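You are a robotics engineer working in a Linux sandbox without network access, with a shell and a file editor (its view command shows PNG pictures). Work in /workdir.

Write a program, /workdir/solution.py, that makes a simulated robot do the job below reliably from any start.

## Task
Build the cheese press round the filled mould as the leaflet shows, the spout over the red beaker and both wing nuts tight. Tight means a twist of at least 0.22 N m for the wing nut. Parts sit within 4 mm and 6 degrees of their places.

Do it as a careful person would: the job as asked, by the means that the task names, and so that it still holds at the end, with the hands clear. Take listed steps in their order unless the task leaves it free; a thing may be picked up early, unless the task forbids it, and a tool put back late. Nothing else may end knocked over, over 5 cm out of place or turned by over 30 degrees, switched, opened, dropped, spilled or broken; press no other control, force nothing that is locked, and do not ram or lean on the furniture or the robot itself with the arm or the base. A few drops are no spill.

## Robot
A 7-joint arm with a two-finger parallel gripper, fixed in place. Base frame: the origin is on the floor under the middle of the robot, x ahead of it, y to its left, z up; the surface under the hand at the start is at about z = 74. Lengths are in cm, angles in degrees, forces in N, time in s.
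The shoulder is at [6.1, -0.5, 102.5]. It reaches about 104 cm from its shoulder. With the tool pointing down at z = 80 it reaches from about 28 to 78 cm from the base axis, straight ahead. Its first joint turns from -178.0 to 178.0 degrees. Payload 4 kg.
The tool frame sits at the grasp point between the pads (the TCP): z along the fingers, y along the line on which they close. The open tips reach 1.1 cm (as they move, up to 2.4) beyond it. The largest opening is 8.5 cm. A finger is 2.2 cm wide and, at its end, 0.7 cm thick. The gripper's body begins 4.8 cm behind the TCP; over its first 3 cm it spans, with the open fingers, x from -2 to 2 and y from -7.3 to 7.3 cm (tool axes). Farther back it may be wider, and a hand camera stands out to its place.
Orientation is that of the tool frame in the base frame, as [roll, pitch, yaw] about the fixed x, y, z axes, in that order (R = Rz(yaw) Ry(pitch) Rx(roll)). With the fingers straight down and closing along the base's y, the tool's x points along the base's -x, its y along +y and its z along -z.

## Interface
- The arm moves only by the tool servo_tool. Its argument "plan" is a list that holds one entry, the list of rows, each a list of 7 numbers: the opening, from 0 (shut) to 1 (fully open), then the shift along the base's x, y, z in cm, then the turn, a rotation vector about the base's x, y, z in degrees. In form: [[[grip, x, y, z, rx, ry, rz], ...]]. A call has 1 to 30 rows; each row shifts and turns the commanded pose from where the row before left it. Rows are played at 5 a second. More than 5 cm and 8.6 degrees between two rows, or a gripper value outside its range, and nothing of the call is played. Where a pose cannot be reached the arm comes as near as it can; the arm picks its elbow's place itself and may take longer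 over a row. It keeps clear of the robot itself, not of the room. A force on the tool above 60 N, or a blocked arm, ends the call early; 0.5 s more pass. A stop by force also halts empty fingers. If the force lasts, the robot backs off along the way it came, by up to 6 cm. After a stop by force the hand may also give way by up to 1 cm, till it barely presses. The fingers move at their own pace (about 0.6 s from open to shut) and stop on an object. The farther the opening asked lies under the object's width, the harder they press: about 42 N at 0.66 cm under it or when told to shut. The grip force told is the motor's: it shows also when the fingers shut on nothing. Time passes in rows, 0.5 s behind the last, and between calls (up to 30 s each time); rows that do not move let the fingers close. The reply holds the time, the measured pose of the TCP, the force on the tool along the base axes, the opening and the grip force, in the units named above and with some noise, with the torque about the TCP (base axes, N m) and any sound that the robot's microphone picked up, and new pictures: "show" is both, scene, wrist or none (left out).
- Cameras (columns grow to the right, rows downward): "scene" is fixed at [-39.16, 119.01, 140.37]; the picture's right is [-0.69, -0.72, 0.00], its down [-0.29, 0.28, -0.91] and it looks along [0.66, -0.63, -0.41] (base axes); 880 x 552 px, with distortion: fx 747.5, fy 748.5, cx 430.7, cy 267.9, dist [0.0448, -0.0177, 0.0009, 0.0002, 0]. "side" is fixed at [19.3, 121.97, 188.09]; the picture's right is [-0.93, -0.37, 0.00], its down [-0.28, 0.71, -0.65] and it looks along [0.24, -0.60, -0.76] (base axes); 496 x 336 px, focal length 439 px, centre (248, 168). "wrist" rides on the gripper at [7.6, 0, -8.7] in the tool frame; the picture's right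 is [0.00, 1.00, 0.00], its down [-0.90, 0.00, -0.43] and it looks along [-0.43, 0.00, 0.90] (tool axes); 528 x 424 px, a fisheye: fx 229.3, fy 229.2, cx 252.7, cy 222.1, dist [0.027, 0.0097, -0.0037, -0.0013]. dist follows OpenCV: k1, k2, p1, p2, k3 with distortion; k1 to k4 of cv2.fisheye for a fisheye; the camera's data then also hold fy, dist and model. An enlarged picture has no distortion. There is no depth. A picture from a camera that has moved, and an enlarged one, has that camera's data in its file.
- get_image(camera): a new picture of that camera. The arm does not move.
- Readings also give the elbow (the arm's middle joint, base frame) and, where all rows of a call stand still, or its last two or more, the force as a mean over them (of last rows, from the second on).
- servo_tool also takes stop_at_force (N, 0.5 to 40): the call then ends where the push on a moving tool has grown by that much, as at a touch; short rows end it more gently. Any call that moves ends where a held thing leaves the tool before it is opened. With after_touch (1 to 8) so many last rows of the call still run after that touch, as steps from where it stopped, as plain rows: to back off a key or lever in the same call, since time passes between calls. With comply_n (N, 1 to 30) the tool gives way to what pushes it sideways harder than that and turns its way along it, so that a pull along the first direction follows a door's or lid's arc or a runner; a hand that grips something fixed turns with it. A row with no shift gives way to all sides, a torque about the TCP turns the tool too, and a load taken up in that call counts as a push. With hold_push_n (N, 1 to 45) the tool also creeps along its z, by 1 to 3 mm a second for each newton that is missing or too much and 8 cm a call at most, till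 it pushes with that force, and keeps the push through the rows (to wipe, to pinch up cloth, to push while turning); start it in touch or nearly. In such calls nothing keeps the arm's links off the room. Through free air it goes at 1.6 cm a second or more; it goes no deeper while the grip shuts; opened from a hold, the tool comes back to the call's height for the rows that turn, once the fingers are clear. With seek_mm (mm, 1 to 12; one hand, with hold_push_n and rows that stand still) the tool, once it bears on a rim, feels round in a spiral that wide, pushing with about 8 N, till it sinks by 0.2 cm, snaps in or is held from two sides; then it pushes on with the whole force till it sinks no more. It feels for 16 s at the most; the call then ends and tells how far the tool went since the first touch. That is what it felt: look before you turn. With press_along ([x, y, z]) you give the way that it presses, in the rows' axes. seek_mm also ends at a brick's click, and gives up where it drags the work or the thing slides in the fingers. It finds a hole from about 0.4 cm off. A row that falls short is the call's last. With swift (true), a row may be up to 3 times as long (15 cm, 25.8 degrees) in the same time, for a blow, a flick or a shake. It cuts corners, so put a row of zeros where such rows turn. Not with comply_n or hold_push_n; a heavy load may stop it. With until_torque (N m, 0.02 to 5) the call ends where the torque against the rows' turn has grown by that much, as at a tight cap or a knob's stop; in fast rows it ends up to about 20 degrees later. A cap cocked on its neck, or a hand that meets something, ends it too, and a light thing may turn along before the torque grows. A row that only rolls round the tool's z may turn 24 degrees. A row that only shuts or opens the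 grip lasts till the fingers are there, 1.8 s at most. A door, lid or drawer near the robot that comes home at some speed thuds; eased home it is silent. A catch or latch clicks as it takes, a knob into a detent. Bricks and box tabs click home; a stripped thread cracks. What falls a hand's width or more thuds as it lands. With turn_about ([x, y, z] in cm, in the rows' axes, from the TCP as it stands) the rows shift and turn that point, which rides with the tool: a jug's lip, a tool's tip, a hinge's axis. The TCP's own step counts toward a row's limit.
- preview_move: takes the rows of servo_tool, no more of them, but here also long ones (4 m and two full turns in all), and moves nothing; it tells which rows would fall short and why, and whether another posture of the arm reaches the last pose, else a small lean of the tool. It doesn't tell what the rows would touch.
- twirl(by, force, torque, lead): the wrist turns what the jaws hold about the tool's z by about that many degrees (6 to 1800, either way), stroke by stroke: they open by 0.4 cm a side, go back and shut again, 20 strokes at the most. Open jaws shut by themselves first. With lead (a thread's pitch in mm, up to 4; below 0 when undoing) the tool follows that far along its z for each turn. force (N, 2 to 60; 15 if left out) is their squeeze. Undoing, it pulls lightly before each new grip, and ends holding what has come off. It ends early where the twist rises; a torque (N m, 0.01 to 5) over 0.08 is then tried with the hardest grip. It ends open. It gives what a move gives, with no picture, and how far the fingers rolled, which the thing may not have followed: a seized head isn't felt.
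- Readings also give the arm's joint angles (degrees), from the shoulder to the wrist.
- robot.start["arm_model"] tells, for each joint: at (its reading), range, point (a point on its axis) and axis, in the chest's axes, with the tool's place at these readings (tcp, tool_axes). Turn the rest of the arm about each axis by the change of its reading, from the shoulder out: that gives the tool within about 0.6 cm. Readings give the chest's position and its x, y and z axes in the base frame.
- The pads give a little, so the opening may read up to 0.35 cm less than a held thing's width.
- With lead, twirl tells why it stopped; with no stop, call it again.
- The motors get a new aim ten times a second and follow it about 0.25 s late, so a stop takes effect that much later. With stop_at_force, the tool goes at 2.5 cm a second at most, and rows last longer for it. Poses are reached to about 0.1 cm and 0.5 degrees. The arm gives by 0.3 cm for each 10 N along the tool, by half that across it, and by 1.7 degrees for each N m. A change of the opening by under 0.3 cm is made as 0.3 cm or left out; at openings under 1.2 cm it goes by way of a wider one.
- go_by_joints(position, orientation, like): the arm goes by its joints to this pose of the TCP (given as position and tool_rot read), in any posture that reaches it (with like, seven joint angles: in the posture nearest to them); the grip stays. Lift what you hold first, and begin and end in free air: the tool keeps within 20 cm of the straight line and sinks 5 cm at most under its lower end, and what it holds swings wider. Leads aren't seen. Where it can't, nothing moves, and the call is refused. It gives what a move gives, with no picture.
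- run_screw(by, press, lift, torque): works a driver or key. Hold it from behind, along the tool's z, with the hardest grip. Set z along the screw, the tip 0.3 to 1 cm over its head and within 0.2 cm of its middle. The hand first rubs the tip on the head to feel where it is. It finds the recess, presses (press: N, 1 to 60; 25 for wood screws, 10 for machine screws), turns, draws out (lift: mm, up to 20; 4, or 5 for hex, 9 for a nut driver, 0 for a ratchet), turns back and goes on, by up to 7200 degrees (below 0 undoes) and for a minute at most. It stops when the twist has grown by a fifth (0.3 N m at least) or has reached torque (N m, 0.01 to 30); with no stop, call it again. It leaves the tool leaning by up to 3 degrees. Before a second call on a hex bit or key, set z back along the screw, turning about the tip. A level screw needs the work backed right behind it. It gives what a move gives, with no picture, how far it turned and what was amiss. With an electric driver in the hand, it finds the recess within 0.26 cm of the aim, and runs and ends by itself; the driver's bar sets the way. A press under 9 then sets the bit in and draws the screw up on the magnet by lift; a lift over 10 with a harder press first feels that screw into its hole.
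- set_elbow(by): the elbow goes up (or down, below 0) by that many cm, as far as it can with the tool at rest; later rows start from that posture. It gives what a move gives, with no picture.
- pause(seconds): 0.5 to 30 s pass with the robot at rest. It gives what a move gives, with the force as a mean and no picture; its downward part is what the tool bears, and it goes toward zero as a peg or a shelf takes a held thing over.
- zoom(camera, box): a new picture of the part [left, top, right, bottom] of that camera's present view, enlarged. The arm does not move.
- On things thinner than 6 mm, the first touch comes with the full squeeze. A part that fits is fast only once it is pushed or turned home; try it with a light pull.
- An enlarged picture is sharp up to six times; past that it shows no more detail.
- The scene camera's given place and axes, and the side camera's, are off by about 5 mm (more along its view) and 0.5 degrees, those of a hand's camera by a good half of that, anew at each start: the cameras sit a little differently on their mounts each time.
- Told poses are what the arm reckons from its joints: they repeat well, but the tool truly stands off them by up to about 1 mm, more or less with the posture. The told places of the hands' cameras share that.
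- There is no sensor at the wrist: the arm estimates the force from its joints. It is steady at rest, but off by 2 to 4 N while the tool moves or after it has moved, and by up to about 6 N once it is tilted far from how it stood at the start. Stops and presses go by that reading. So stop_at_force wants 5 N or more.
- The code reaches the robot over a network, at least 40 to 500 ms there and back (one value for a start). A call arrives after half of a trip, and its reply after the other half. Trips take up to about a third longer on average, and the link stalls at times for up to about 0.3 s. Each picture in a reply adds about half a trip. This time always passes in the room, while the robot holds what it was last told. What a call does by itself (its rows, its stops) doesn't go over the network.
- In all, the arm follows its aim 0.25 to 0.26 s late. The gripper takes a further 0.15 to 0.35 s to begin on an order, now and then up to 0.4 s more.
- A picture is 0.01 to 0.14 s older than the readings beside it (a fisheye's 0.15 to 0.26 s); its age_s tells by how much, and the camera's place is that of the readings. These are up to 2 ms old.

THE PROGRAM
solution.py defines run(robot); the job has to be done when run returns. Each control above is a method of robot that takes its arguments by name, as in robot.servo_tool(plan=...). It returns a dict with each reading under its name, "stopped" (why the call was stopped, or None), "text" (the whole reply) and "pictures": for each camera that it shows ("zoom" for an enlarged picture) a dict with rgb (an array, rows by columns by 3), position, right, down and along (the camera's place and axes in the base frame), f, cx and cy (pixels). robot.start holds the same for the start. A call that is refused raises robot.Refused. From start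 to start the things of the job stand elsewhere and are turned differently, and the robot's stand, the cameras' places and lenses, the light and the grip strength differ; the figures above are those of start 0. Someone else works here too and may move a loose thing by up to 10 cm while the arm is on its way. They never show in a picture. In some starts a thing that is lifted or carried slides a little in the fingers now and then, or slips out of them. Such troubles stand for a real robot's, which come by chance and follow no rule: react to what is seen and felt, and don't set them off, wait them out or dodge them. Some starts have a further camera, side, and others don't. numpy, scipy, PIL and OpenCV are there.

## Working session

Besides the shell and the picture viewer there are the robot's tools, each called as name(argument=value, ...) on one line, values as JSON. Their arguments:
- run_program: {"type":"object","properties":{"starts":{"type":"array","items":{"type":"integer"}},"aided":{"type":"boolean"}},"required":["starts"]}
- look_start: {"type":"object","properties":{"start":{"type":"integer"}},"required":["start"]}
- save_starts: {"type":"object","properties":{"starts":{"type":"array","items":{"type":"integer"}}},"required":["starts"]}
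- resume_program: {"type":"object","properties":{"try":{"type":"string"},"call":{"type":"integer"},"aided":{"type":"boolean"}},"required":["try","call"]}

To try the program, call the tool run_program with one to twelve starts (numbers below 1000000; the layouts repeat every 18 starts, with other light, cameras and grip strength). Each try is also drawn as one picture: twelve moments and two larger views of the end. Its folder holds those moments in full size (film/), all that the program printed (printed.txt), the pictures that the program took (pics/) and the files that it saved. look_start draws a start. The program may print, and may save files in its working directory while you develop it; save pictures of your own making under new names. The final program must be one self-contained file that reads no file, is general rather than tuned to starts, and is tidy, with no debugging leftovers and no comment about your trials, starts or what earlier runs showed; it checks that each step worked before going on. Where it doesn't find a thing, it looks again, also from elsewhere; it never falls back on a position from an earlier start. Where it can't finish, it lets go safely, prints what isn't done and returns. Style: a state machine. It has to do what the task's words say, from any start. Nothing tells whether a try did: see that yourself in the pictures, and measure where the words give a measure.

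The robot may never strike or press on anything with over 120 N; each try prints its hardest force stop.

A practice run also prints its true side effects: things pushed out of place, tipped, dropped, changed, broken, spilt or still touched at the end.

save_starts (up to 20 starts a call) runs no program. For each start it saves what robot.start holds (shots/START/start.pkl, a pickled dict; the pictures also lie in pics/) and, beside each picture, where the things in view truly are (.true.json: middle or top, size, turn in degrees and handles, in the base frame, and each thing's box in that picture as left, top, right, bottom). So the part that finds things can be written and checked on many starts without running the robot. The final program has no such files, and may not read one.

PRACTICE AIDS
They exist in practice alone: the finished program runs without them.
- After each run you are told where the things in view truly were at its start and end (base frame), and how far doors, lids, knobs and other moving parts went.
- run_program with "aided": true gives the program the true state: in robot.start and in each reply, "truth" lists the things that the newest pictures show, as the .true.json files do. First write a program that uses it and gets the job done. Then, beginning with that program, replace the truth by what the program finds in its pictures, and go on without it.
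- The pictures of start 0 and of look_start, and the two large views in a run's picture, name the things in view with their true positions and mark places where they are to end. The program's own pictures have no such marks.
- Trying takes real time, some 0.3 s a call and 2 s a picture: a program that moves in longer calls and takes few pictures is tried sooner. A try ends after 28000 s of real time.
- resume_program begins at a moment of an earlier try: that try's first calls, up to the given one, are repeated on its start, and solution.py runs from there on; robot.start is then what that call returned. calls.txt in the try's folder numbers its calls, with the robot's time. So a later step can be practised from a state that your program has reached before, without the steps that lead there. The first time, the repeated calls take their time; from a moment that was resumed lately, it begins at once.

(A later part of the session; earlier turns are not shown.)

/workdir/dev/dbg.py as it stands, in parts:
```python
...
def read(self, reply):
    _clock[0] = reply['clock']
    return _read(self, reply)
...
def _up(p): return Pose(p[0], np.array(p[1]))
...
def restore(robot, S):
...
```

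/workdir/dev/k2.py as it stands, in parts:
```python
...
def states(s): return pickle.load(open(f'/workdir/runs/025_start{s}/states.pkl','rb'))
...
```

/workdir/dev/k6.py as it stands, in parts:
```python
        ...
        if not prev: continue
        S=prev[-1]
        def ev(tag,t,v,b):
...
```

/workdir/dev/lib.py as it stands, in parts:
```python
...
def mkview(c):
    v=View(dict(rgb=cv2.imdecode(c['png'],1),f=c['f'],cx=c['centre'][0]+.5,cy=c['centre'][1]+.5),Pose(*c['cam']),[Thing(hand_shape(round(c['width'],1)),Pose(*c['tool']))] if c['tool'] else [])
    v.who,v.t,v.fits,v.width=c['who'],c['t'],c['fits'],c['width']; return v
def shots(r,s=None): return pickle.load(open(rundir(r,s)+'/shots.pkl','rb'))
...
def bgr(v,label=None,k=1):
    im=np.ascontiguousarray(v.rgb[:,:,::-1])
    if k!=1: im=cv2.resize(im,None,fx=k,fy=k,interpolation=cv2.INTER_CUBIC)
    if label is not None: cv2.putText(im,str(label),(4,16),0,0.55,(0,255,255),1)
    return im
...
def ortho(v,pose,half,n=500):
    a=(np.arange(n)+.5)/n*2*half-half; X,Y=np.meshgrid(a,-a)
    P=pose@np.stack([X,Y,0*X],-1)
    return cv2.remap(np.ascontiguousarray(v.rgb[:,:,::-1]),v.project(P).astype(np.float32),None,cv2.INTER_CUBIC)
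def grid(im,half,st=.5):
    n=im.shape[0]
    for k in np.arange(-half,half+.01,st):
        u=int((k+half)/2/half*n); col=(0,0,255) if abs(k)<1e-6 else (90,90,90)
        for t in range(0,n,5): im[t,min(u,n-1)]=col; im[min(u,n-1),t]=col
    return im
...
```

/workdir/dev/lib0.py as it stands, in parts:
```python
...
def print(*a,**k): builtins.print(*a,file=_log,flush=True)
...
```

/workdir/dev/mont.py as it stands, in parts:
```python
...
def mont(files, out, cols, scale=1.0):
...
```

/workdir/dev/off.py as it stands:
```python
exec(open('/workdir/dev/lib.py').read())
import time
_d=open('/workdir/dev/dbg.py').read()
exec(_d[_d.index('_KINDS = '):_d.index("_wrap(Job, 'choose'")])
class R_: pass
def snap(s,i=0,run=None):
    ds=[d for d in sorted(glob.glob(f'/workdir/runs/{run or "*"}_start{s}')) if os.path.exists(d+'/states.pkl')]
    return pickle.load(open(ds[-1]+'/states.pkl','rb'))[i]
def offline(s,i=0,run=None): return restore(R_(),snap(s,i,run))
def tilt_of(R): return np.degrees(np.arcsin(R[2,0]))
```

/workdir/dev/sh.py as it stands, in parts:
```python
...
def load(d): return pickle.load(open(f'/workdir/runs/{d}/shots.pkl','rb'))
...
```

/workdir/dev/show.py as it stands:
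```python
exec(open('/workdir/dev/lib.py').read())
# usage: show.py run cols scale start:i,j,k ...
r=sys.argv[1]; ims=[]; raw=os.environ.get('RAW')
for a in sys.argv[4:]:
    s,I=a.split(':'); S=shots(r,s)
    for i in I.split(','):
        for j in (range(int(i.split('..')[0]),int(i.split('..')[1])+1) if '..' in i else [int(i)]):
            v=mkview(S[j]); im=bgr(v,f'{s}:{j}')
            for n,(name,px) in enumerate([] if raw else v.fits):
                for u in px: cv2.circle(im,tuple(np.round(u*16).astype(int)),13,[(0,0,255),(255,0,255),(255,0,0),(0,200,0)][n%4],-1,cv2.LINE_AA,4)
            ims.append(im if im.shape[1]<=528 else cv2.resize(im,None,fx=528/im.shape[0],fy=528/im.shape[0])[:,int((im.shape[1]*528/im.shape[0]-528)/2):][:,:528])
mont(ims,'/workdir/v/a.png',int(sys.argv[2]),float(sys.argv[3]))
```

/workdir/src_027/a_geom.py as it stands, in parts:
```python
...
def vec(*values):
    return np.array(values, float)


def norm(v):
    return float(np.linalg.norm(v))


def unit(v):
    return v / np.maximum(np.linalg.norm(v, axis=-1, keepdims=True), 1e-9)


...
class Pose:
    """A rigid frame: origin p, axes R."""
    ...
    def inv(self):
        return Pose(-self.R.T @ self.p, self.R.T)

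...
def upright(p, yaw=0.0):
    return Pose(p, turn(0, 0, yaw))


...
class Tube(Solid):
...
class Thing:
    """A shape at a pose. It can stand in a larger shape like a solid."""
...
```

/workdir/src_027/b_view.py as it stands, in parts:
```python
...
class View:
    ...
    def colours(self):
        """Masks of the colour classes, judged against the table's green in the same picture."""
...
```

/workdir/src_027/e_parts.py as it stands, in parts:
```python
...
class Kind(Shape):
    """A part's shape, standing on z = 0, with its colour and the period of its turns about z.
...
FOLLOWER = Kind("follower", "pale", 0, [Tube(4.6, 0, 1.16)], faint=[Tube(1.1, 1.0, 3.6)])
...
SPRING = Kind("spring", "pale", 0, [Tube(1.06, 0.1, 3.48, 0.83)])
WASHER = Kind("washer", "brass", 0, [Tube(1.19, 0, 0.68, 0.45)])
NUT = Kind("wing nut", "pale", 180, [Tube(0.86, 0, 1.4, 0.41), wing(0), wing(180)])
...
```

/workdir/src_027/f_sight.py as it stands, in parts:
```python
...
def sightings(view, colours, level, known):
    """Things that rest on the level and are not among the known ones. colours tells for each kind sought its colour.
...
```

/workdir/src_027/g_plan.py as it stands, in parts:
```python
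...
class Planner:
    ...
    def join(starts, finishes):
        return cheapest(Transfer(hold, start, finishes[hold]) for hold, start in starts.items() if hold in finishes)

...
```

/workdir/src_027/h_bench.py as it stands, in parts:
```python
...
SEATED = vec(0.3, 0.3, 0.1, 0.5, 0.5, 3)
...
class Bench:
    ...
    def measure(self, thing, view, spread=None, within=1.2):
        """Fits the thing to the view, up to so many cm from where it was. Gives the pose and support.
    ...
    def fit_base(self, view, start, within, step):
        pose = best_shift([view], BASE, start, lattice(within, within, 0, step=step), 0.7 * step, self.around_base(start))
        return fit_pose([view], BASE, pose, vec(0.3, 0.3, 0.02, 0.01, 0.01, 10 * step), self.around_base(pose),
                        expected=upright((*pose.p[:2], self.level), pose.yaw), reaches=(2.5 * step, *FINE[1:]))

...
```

```bash
cd /workdir; sed -i 's/        S=prev\[-1\]/        S=prev[-1]\n        if S["done"]>=len(STEPS): continue/' dev/k6.py; sed -i 's/prev=\[s for s in St if s\[.t.\]<=c\[.t.\]\]/prev=[s for s in St if s["t"]<c["t"]-.01]/; s/nxt=\[s for s in St if s\[.t.\]>c\[.t.\] and/nxt=[s for s in St if s["t"]>=c["t"]-.01 and/' dev/k6.py; time python3 dev/k6.py
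```

```text
('last', 'beaker') 38:47 1.00 1.00 1.00 | 56:48 0.97 0.97 0.97 | 57:56 0.97 0.97 0.77
('last', 'draining plate') 44:64 0.74 0.81 0.81 | 54:64 0.82 0.78 0.78 | 61:99 0.66 0.75 0.75
('last', 'mould') 39:74 0.45 0.79 0.79 | 45:64 0.88 0.88 0.60 | 54:108 0.71 0.71 0.62 | 59:68 0.98 0.99 0.99 | 62:80 0.52 0.92 0.92 | 63:64 0.76 0.76 0.76 | 71:64 0.75 0.75 0.75
('last', 'pressure bar') 18:85 0.83 0.83 0.83
('last', 'pusher') 21:101 0.56 0.91 0.91 | 25:103 0.98 0.97 0.97 | 68:90 0.94 0.94 0.94
('last', 'spring') 23:104 0.95 0.95 0.95 | 39:195 0.96 0.95 0.95
('last', 'spring cup') 24:96 0.82 0.82 0.82 | 63:119 0.88 0.88 0.88 | 65:91 0.87 0.87 0.87 | 66:95 0.88 0.88 0.88
('last', 'top bar') 39:233 0.74 0.69 0.69 | 52:116 0.81 0.81 0.81
('last', 'washer') 18:145 0.81 0.81 0.81 | 24:147 0.97 0.97 0.97 | 34:135 0.93 0.94 0.94 | 45:160 0.94 0.94 0.94 | 47:154 0.94 0.93 0.93 | 47:184 0.95 0.95 0.95 | 55:125 0.99 0.99 0.99 | 56:156 0.95 0.95 0.95 | 66:200 0.88 0.88 0.88 | 68:175 0.94 0.94 0.94 | 71:160 0.92 0.92 0.92
('next', 'follower') 39:74 0.72 0.57 0.61 | 45:64 0.86 0.90 0.90 | 54:108 0.94 0.94 0.69 | 59:68 0.72 0.63 0.63 | 62:80 0.70 0.61 0.63 | 63:64 0.86 0.80 0.71 | 71:64 0.81 0.68 0.61
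('next', 'mould') 44:64 0.67 0.62 0.62 | 54:64 0.66 0.66 0.64 | 61:99 0.60 0.53 0.53
('next', 'pan') 38:47 0.68 0.68 0.68 | 56:48 0.67 0.70 0.70 | 57:56 0.40 0.59 0.59
('next', 'pressure bar') 21:101 0.18 0.18 0.18 | 25:103 0.30 0.24 0.22 | 68:90 0.24 0.26 0.26
('next', 'spring') 23:104 0.72 0.67 0.52 | 24:96 0.38 0.54 0.58 | 39:195 0.37 0.39 0.57 | 63:119 0.44 0.37 0.48 | 66:95 0.44 0.46 0.49
('next', 'spring cup') 18:85 0.20 0.23 0.21 | 65:91 0.23 0.17 0.17
('next', 'washer') 18:145 0.16 0.23 0.28 | 39:233 0.19 0.23 0.26 | 47:154 0.15 0.24 0.28 | 52:116 0.17 0.24 0.32 | 56:156 0.43 0.43 0.43 | 68:175 0.16 0.34 0.34
('next', 'wing nut') 24:147 0.37 0.37 0.44 | 34:135 0.30 0.35 0.38 | 45:160 0.88 0.87 0.87 | 47:184 0.29 0.34 0.37 | 55:125 0.26 0.34 0.39 | 66:200 0.27 0.31 0.37 | 71:160 0.34 0.33 0.41
('release', 'beaker') 12 min [0.93 0.92 0.92] maxd [0.13 0.13 0.13]
('release', 'draining plate') 12 min [0.42 0.63 0.6 ] maxd [0.2  0.28 0.32]
('release', 'follower') 12 min [0.3  0.16 0.  ] maxd [0.35 0.41 0.73]
('release', 'gauge rod') 8 min [0.61 0.98 0.98] maxd [0.13 0.19 0.19]
('release', 'mould') 12 min [0.26 0.52 0.52] maxd [0.26 0.4  0.4 ]
('release', 'pan') 12 min [0.74 0.74 0.74] maxd [0.15 0.15 0.15]
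('release', 'pressure bar') 11 min [0.85 0.85 0.85] maxd [0.12 0.12 0.12]
('release', 'pusher') 11 min [0.43 0.92 0.89] maxd [0.29 0.4  0.4 ]
('release', 'spring') 19 min [0.59 0.7  0.7 ] maxd [0.21 0.2  0.2 ]
('release', 'spring cup') 22 min [0.89 0.89 0.89] maxd [0.12 0.11 0.11]
('release', 'top bar') 10 min [0.51 0.56 0.58] maxd [0.18 0.4  0.48]
('release', 'washer') 20 min [0.31 0.4  0.51] maxd [0.2  0.35 0.41]
real	0m29.191s
user	0m28.954s
sys	0m0.363s
```

```bash
cd /workdir; cat > dev/k7.py <<'E'
exec(open('/workdir/dev/off.py').read())
import re, collections
FULL=Kind('follower','pale',0,[Tube(4.6,0,1.16),Tube(1.1,1.0,3.55)])
KNOB=Kind('follower','pale',0,[Tube(1.1,1.16,3.55)],faint=[Tube(4.6,0,1.16)])
ims=[]
for d in sorted(glob.glob('/workdir/runs/02[257]_start*')):
    Sh=pickle.load(open(d+'/shots.pkl','rb')); St=pickle.load(open(d+'/states.pkl','rb')); seen=0
    for i,c in enumerate(Sh):
        w=c['who']; prev=[s for s in St if s['t']<c['t']-.01]
        if not prev: continue
        S=prev[-1]
        if S['done']!=4: continue
        if w.endswith('examine/close_up') or w.endswith('release/close_up') or (w.endswith('measure_base/close_up') and 'survey' in w):
            seen+=1
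            if seen>3: continue
            j=restore(R_(),S); b=j.bench; v=mkview(c); b.loose=[x for x in b.loose if x.kind is not FOLLOWER]
            nxt=[s for s in St if s['t']>=c['t']-.01]
            if 'survey' in w: b.press.pose=b.fit_base(v,b.press.pose,0.8,0.1)[0]
            elif nxt: b.press.pose=_up(nxt[0]['press'])
            o=[]
            for K in (FULL,KNOB):
                for within in (0.3,0.5):
                    t=Thing(K,b.press.pose@Pose(j.steps[0].place)); p,s=b.measure(t,v,SEATED,within); o.append(f'{s:.2f} d{norm(p.p-t.pose.p):.2f}')
            print(d[-11:],i,w.split('/')[-3][:7],' | '.join(o))
E
time python3 dev/k7.py
```

```text
Traceback (most recent call last):
  File "/workdir/dev/k7.py", line 24, in <module>
    print(d[-11:],i,w.split('/')[-3][:7],' | '.join(o))
                    ~~~~~~~~~~~~^^^^
IndexError: list index out of range

real	0m0.624s
user	0m0.764s
sys	0m0.064s
```

```bash
cd /workdir; sed -i "s|w.split('/')\[-3\]\[:7\]|w[-28:-9]|" dev/k7.py; time python3 dev/k7.py
```

```text
022_start18 68 release 0.82 d0.32 | 0.82 d0.32 | 0.77 d0.34 | 0.78 d0.34
022_start19 128 release 0.80 d0.34 | 0.81 d0.34 | 0.73 d0.35 | 0.77 d0.35
022_start19 129 release 0.83 d0.40 | 0.83 d0.40 | 0.70 d0.41 | 0.70 d0.41
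022_start21 94 release 0.48 d0.29 | 0.60 d0.32 | 0.55 d0.32 | 0.55 d0.32
022_start23 71 release 0.66 d0.35 | 0.63 d0.35 | 0.60 d0.34 | 0.60 d0.34
022_start24 67 release 0.46 d0.23 | 0.71 d0.24 | 0.36 d0.09 | 0.56 d0.24
022_start25 96 release 0.71 d0.32 | 0.71 d0.32 | 0.22 d0.25 | 0.26 d0.26
022_start30 70 release 0.82 d0.28 | 0.82 d0.28 | 0.72 d0.30 | 0.72 d0.31
022_start31 75 release 0.78 d0.38 | 0.40 d0.52 | 0.71 d0.38 | 0.33 d0.37
022_start32 79 release 0.53 d0.33 | 0.69 d0.39 | 0.34 d0.16 | 0.34 d0.16
022_start33 68 release 0.74 d0.32 | 0.69 d0.31 | 0.68 d0.30 | 0.63 d0.30
022_start34 73 release 0.79 d0.21 | 0.79 d0.21 | 0.59 d0.21 | 0.71 d0.21
022_start35 98 release 0.75 d0.20 | 0.44 d0.55 | 0.56 d0.24 | 0.56 d0.24
025_start31 79 release 0.33 d0.34 | 0.33 d0.34 | 0.30 d0.32 | 0.30 d0.32
025_start33 69 release 0.52 d0.43 | 0.73 d0.40 | 0.66 d0.40 | 0.69 d0.40
025_start33 70 release 0.71 d0.46 | 0.82 d0.47 | 0.66 d0.47 | 0.83 d0.48
025_start37 82 release 0.81 d0.17 | 0.81 d0.17 | 0.43 d0.19 | 0.43 d0.19
025_start38 101 release 0.88 d0.31 | 0.86 d0.31 | 0.82 d0.34 | 0.82 d0.34
025_start39 74 survey/measure_base 0.35 d0.39 | 0.35 d0.39 | 0.01 d0.15 | 0.00 d0.60
025_start39 115 survey/measure_base 0.37 d0.21 | 0.42 d0.61 | 0.01 d0.14 | 0.01 d0.59
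025_start39 161 release 0.58 d0.32 | 0.58 d0.32 | 0.65 d0.21 | 0.65 d0.21
025_start40 102 release 0.74 d0.30 | 0.40 d0.42 | 0.73 d0.29 | 0.69 d0.29
025_start40 103 release 0.85 d0.36 | 0.85 d0.36 | 0.49 d0.32 | 0.81 d0.36
025_start42 70 release 0.38 d0.23 | 0.38 d0.23 | 0.72 d0.16 | 0.35 d0.21
025_start44 114 release 0.88 d0.39 | 0.89 d0.38 | 0.38 d0.26 | 0.85 d0.43
025_start45 64 survey/measure_base 0.48 d0.22 | 0.48 d0.22 | 0.06 d0.31 | 0.10 d0.45
025_start45 93 release 0.42 d0.18 | 0.65 d0.31 | 0.22 d0.28 | 0.51 d0.30
025_start45 94 release 0.91 d0.36 | 0.91 d0.36 | 0.80 d0.39 | 0.80 d0.39
025_start46 72 release 0.84 d0.22 | 0.49 d0.39 | 0.43 d0.25 | 0.43 d0.25
025_start47 104 release 0.36 d0.29 | 0.44 d0.40 | 0.24 d0.21 | 0.36 d0.44
025_start52 72 release 0.70 d0.24 | 0.74 d0.25 | 0.33 d0.08 | 0.69 d0.23
027_start54 108 survey/measure_base 0.34 d0.39 | 0.34 d0.39 | 0.00 d0.35 | 0.00 d0.42
027_start54 146 release/examine 0.74 d0.21 | 0.70 d0.24 | 0.73 d0.20 | 0.67 d0.20
027_start55 68 release/examine 0.58 d0.22 | 0.58 d0.22 | 0.69 d0.17 | 0.63 d0.22
027_start56 102 release/examine 0.80 d0.21 | 0.81 d0.21 | 0.74 d0.21 | 0.74 d0.21
027_start57 118 release/examine 0.45 d0.42 | 0.71 d0.43 | 0.70 d0.43 | 0.70 d0.43
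027_start59 68 survey/measure_base 0.53 d0.20 | 0.53 d0.20 | 0.29 d0.07 | 0.29 d0.07
027_start59 96 survey/measure_base 0.59 d0.15 | 0.59 d0.15 | 0.29 d0.04 | 0.29 d0.04
027_start59 129 release/examine 0.79 d0.20 | 0.79 d0.20 | 0.65 d0.24 | 0.65 d0.24
027_start61 171 release/examine 0.30 d0.37 | 0.34 d0.30 | 0.14 d0.30 | 0.13 d0.40
027_start62 78 release/examine 0.81 d0.27 | 0.81 d0.27 | 0.69 d0.32 | 0.70 d0.32
027_start62 79 g/inspect/examine 0.87 d0.24 | 0.87 d0.24 | 0.81 d0.24 | 0.81 d0.24
027_start62 80 survey/measure_base 0.51 d0.29 | 0.52 d0.29 | 0.60 d0.23 | 0.60 d0.23
027_start63 64 survey/measure_base 0.47 d0.08 | 0.47 d0.08 | 0.00 d0.29 | 0.00 d0.30
027_start63 92 release/examine 0.68 d0.18 | 0.24 d0.38 | 0.28 d0.26 | 0.22 d0.30
027_start63 93 g/inspect/examine 0.82 d0.22 | 0.82 d0.22 | 0.76 d0.19 | 0.76 d0.19
027_start65 71 release/examine 0.43 d0.37 | 0.43 d0.37 | 0.35 d0.36 | 0.71 d0.35
027_start66 68 release/examine 0.57 d0.41 | 0.91 d0.45 | 0.84 d0.44 | 0.83 d0.45
027_start68 82 release/examine 0.56 d0.28 | 0.41 d0.34 | 0.46 d0.27 | 0.40 d0.36
027_start71 64 survey/measure_base 0.35 d0.31 | 0.39 d0.65 | 0.00 d0.37 | 0.00 d0.37
027_start71 100 release/examine 0.44 d0.26 | 0.78 d0.26 | 0.35 d0.04 | 0.75 d0.25
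real	0m5.920s
user	0m5.854s
sys	0m0.252s
```

```bash
cd /workdir; ls runs/027_start63; grep -a -n -E "STOP|SETBACK|==|SEARCH" runs/027_start63/log.txt | cut -c1-150 | sed -n 8,20p;  grep -a -n -E "STOP|SETBACK|==|SEARCH" runs/027_start66/log.txt | cut -c1-150 | sed -n 8,20p; RAW=1 python3 dev/show.py 27 4 0.75 63:120,121,122,127 66:96,97,98,99
```

```text
calls.txt
film
film.png
log.txt
pics
printed.txt
shots.pkl
solution.py
states.pkl
136:[231] == follower cost 1.6 tilt 34 az -16->-13 [-0.71  0.    4.13]
157:[269] == pusher cost 0.9 tilt 10 az -76->17 [-0.16  0.    3.27]
175:[302] == pressure bar cost 3.0 tilt 18 az 3->92 [-0.42  0.    2.75]
193:[342] == spring cup cost 0.2 tilt 26 az -15->17 [-0.6  0.   2.8]
211:[383] == spring cup cost 0.6 tilt 26 az 15->2 [-0.6  0.   2.8]
229:[420] == spring cost 1.0 tilt 26 az 26->17 [-0.54  0.    3.96]
234:[437]   STOP stopped in row 6: the held thing left the tool; the commanded pose is now the measured one [] [-53.6  41.  -11.6 101.8 -32.4  31.8  9
235:[437] SETBACK the arm was stopped on its way: stopped in row 6: the held thing left the tool; the commanded pose is now the measured one
261:[511] SEARCH SEAT
266:[516] SETBACK the spring is not in its place
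292:[580] SEARCH SEAT
297:[584] SETBACK the spring is not in its place
323:[648] SEARCH SEAT
162:[322] == spring cup cost 1.0 tilt 26 az 45->34 [-0.6  0.   2.8]
180:[365] == spring cup cost 1.5 tilt 26 az 255->4 [-0.6  0.   2.8]
198:[410] == spring cost 1.4 tilt 26 az 267->34 [-0.54  0.    3.96]
206:[431]   STOP stopped in row 12: the held thing left the tool; the commanded pose is now the measured one [] [ 22.8  23.  -10.7  99.9  36.5  48.3 -
208:[431] SETBACK the arm was stopped on its way: stopped in row 12: the held thing left the tool; the commanded pose is now the measured one
234:[511] SEARCH SEAT
239:[517] == spring cost 1.6 tilt 26 az 105->19 [-0.54  0.    3.96]
257:[559] == top bar cost 1.1 tilt 2 az 0->94 [-2.05  0.    2.56]
275:[596] == washer cost 1.5 tilt 18 az 85->34 [-0.42  0.    2.6 ]
293:[631] == washer cost 1.5 tilt 18 az 71->19 [-0.42  0.    2.6 ]
311:[669] == wing nut cost 37.4 tilt -30 az 43->-30 [0.   1.53 2.46]
325:[698]   STOP stopped in row 6: the held thing left the tool; the commanded pose is now the measured one [] [  89.7   79.    18.6   45.6   35.8   8
328:[706] == wing nut cost 1.6 tilt 16 az -30->74 [-0.   -0.32  2.92]
```

View /workdir/v/a.png

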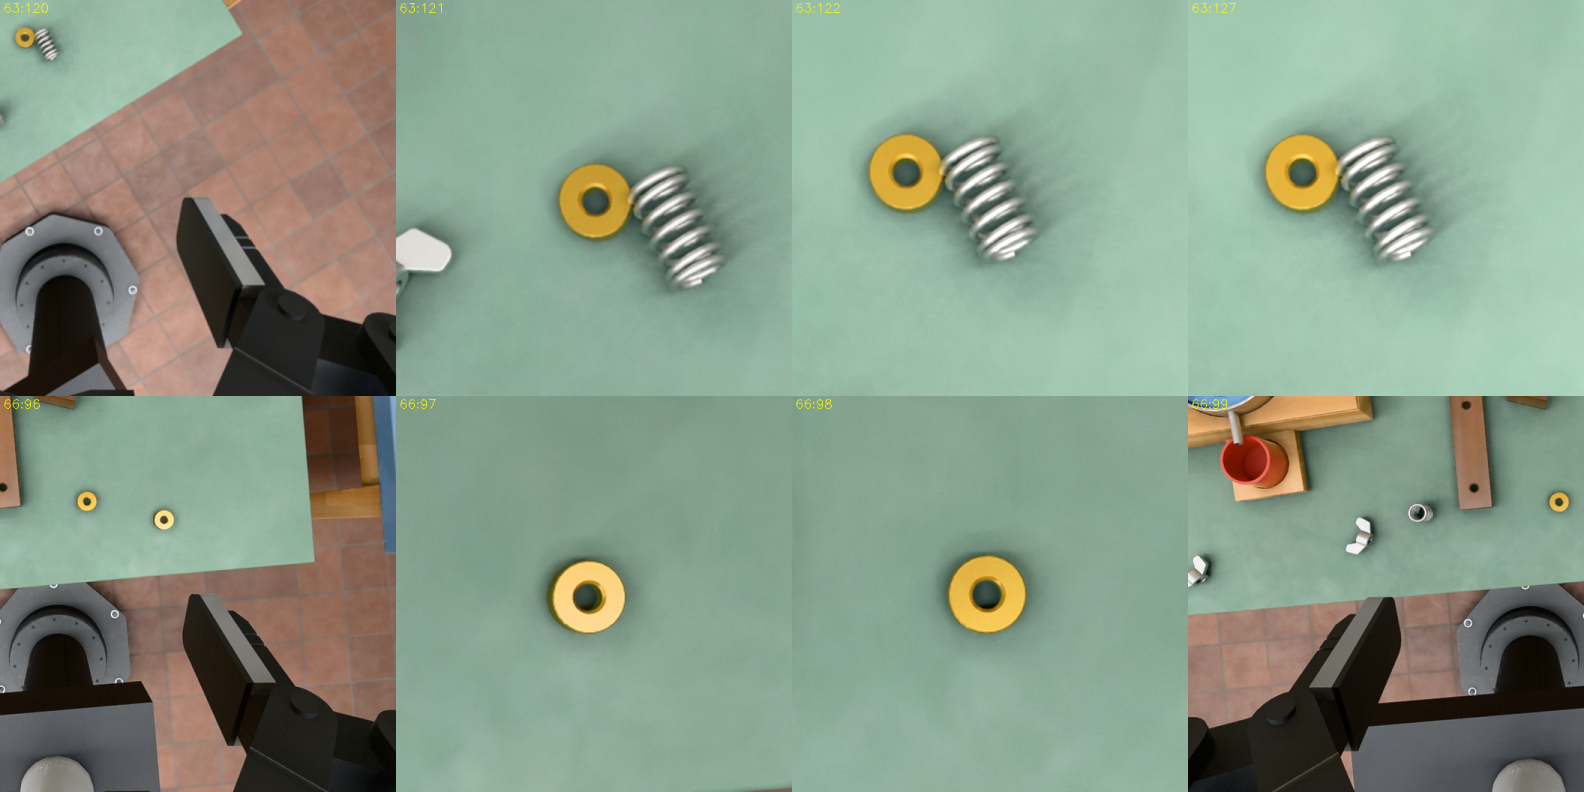

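```bash
cd /workdir; RAW=1 python3 dev/show.py 27 5 0.62 71:162,166,168,170 55:136,140,188,192,253,275,297,319 66:244,266,319; grep -a -E "wing nut" runs/027_start66/log.txt | grep -a -E "approach|found|measure_held" | cut -c1-110 | head -24
```

```text
[11]   found wing nut [39.35 16.76 74.88] yaw 154 lean 90 #13
[11]   found wing nut [36.27 37.97 74.88] yaw 132 lean 90 #14
[444]   found wing nut [39.39 16.68 74.9 ] yaw 154 lean 90 #101
[444]   found wing nut [36.25 37.77 74.9 ] yaw 133 lean 90 #102
[678]   fit approach wing nut #196 sup 0.68 [36.3  37.85 74.9 ] yaw 132.47 lean 90.0
[678]   fit approach wing nut #196 sup 0.43 [36.27 37.8  74.9 ] yaw 134.19 lean 90.0
[678]   fit approach wing nut #196 sup 0.46 [36.27 37.79 74.9 ] yaw 131.55 lean 90.0
[688]   fit measure_held wing nut #197 sup 0.74 [36.2  37.81 78.86] yaw 132.54 lean 90.7
[688]   fit measure_held wing nut #197 sup 0.75 [36.18 37.79 78.86] yaw 132.55 lean 90.9
[696]   fit measure_held wing nut #198 sup 0.74 [38.07 52.97 77.89] yaw 59.82 lean 0.8
[696]   fit measure_held wing nut #198 sup 0.72 [38.15 52.93 77.59] yaw 59.94 lean 0.5
[713]   fit approach wing nut #199 sup 0.18 [36.9  53.53 74.02] yaw -120.99 lean 0.0
[713]   fit approach wing nut #199 sup 0.19 [36.88 53.41 74.02] yaw -133.56 lean 0.0
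[713]   fit approach wing nut #199 sup 0.22 [36.87 54.06 74.02] yaw -104.55 lean 0.0
[726]   found wing nut [36.12 53.09 74.9 ] yaw -120 lean 90 #202
[732]   found wing nut [39.44 16.66 74.9 ] yaw 154 lean 90 #211
[745]   fit approach wing nut #214 sup 0.56 [36.08 52.91 74.9 ] yaw -122.72 lean 90.0
[745]   fit approach wing nut #214 sup 0.64 [36.11 52.95 74.9 ] yaw -121.05 lean 90.0
[745]   fit approach wing nut #214 sup 0.55 [36.1  52.92 74.9 ] yaw -124.22 lean 90.0
[769]   found wing nut [37.13 52.88 74.9 ] yaw 48 lean 90 #217
[775]   found wing nut [39.44 16.65 74.9 ] yaw 154 lean 90 #226
[788]   fit approach wing nut #229 sup 0.40 [37.16 52.78 74.9 ] yaw 45.76 lean 90.0
[788]   fit approach wing nut #229 sup 0.61 [37.24 52.74 74.9 ] yaw 44.68 lean 90.0
[788]   fit approach wing nut #229 sup 0.37 [37.86 51.86 74.9 ] yaw 46.88 lean 90.0
```

View /workdir/v/a.png

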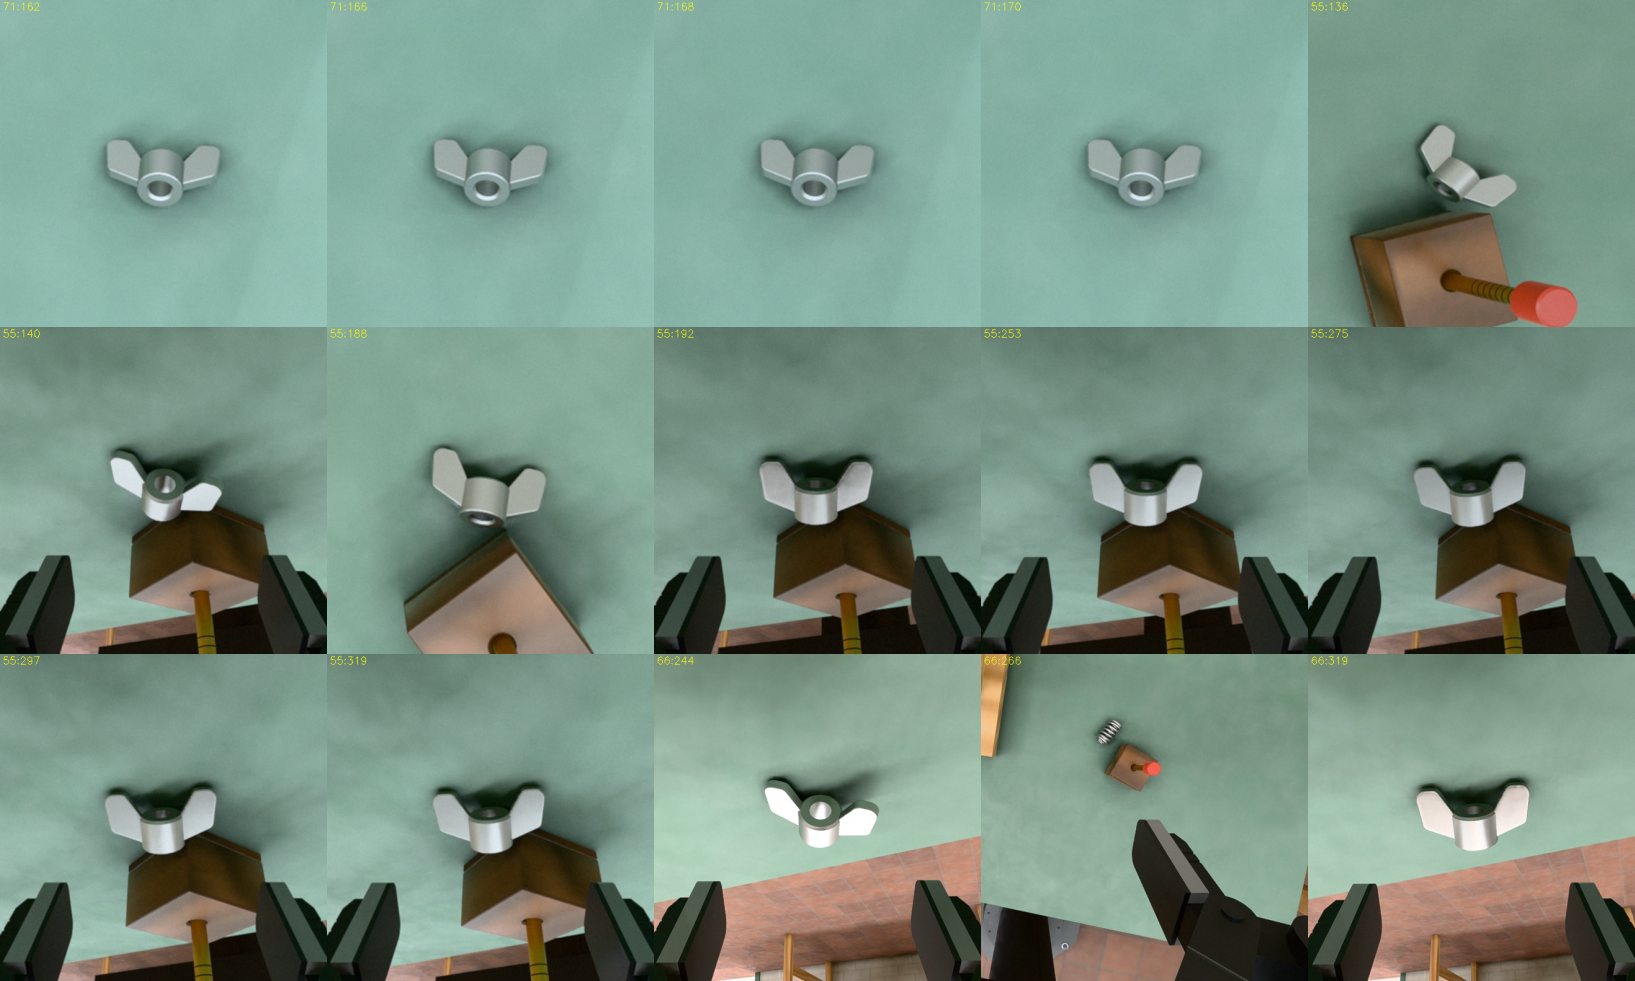

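```bash
cd /workdir; cat > dev/k8.py <<'E'
exec(open('/workdir/dev/off.py').read())
ims=[]
def ragged(v):
    g=v.image.mean(2); gx=cv2.Sobel(g,cv2.CV_32F,1,0)/8; gy=cv2.Sobel(g,cv2.CV_32F,0,1)/8
    return np.hypot(gx,gy)
for s,i in [(63,121),(63,120),(66,266),(71,162),(55,188),(55,136)]:
    v=mkview(shots(27,s)[i]); im=bgr(v,f'{s}:{i}')
    m=np.dstack([v.colours['pale'],v.colours['any'],ragged(v)>3]).astype(np.uint8)*255
    ims+=[im,m]
    for col in ('own','any'):
        r=sightings(v,{k:(k.colour if col=='own' else 'any') for k in (SPRING,NUT,WASHER)},74,[])
        print(s,i,col,[(t.kind.name,round(m,2),round(t.pose.lean)) for m,t in r][:6])
mont(ims,'/workdir/v/a.png',4,.75)
E
python3 dev/k8.py
```

```text
63 121 own [('washer', 1.7, 0), ('spring', 0.83, 90)]
63 121 any [('washer', 1.63, 0), ('spring', 0.98, 0), ('spring', 0.82, 90), ('spring', 0.74, 90)]
63 120 own [('washer', 1.57, 0), ('spring', 1.27, 90), ('wing nut', 1.07, 90)]
63 120 any [('washer', 1.48, 0), ('spring', 1.28, 90), ('wing nut', 1.15, 90), ('spring', 1.12, 0), ('wing nut', 1.03, 0)]
66 266 own [('wing nut', 1.29, 90), ('spring', 1.29, 90)]
66 266 any [('spring', 1.36, 90), ('wing nut', 1.3, 90), ('wing nut', 1.17, 0)]
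71 162 own [('wing nut', 1.17, 90), ('wing nut', 0.92, 0), ('spring', 0.61, 90)]
71 162 any [('wing nut', 1.18, 90), ('wing nut', 0.94, 0), ('spring', 0.63, 90)]
55 188 own [('wing nut', 1.34, 90), ('spring', 0.7, 90)]
55 188 any []
55 136 own [('wing nut', 1.26, 90), ('spring', 0.79, 0), ('wing nut', 0.79, 0), ('spring', 0.57, 90)]
55 136 any [('wing nut', 1.19, 90), ('spring', 0.8, 0), ('wing nut', 0.76, 0), ('spring', 0.63, 90)]
```

View /workdir/v/a.png

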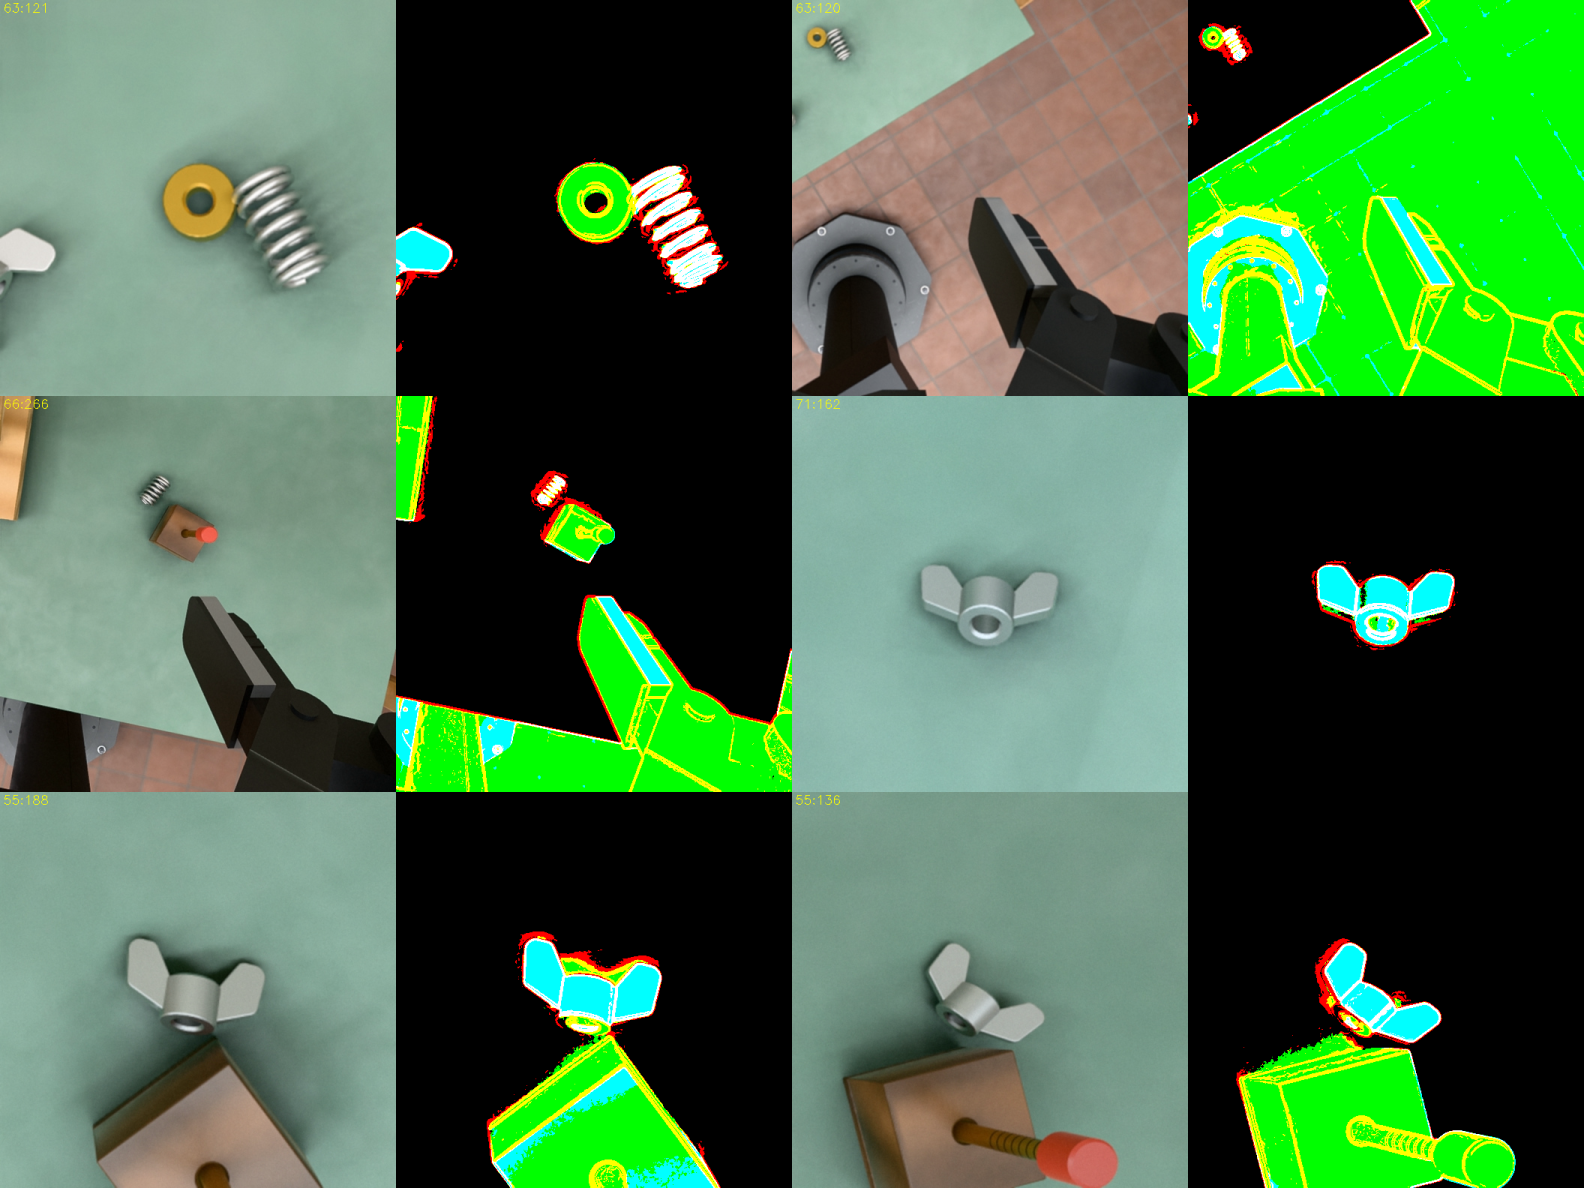

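```bash
cd /workdir; cat > dev/k9.py <<'E'
exec(open('/workdir/dev/off.py').read())
ims=[]
def near(run,s,P,maxn=6,minscale=20):
    out=[]
    for i,c in enumerate(shots(run,s)):
        if not c['tool']: continue
        cam=Pose(*c['cam']); l=cam.inv()@P
        if l[2]<3: continue
        u=c['f']*l[:2]/l[2]
        if abs(u).max()<200 and c['f']/l[2]>minscale: out.append((i,round(c['f']/l[2]),round(np.degrees(np.arccos(unit(cam.p-P)[2])))))
    return out
if __name__=='__main__':
    print(near(27,63,vec(53.4,-28.2,75))); print(near(27,66,vec(61.3,-.7,75)))
    for s,i in [(63,121),(63,122)]:
        v=mkview(shots(27,s)[i]); r=[t for m,t in sightings(v,{SPRING:'pale'},74,[]) if t.pose.lean>45]
        if r: p=r[0].pose
        c=p@vec(0,0,1.8); print(c,p.yaw,v.camera.p)
        ims.append(grid(ortho(v,upright(c,p.yaw),2.5,700),2.5))
    mont(ims,'/workdir/v/a.png',2,1)
E
python3 dev/k9.py
```

```text
[(118, 40, 5)]
[(178, 20, 17), (179, 20, 17)]
[ 53.49 -28.12  75.1 ] 79.40948873293172 [ 43.89 -23.37 120.18]
[ 53.49 -28.12  75.1 ] 79.40948873293172 [ 43.89 -23.37 120.18]
```

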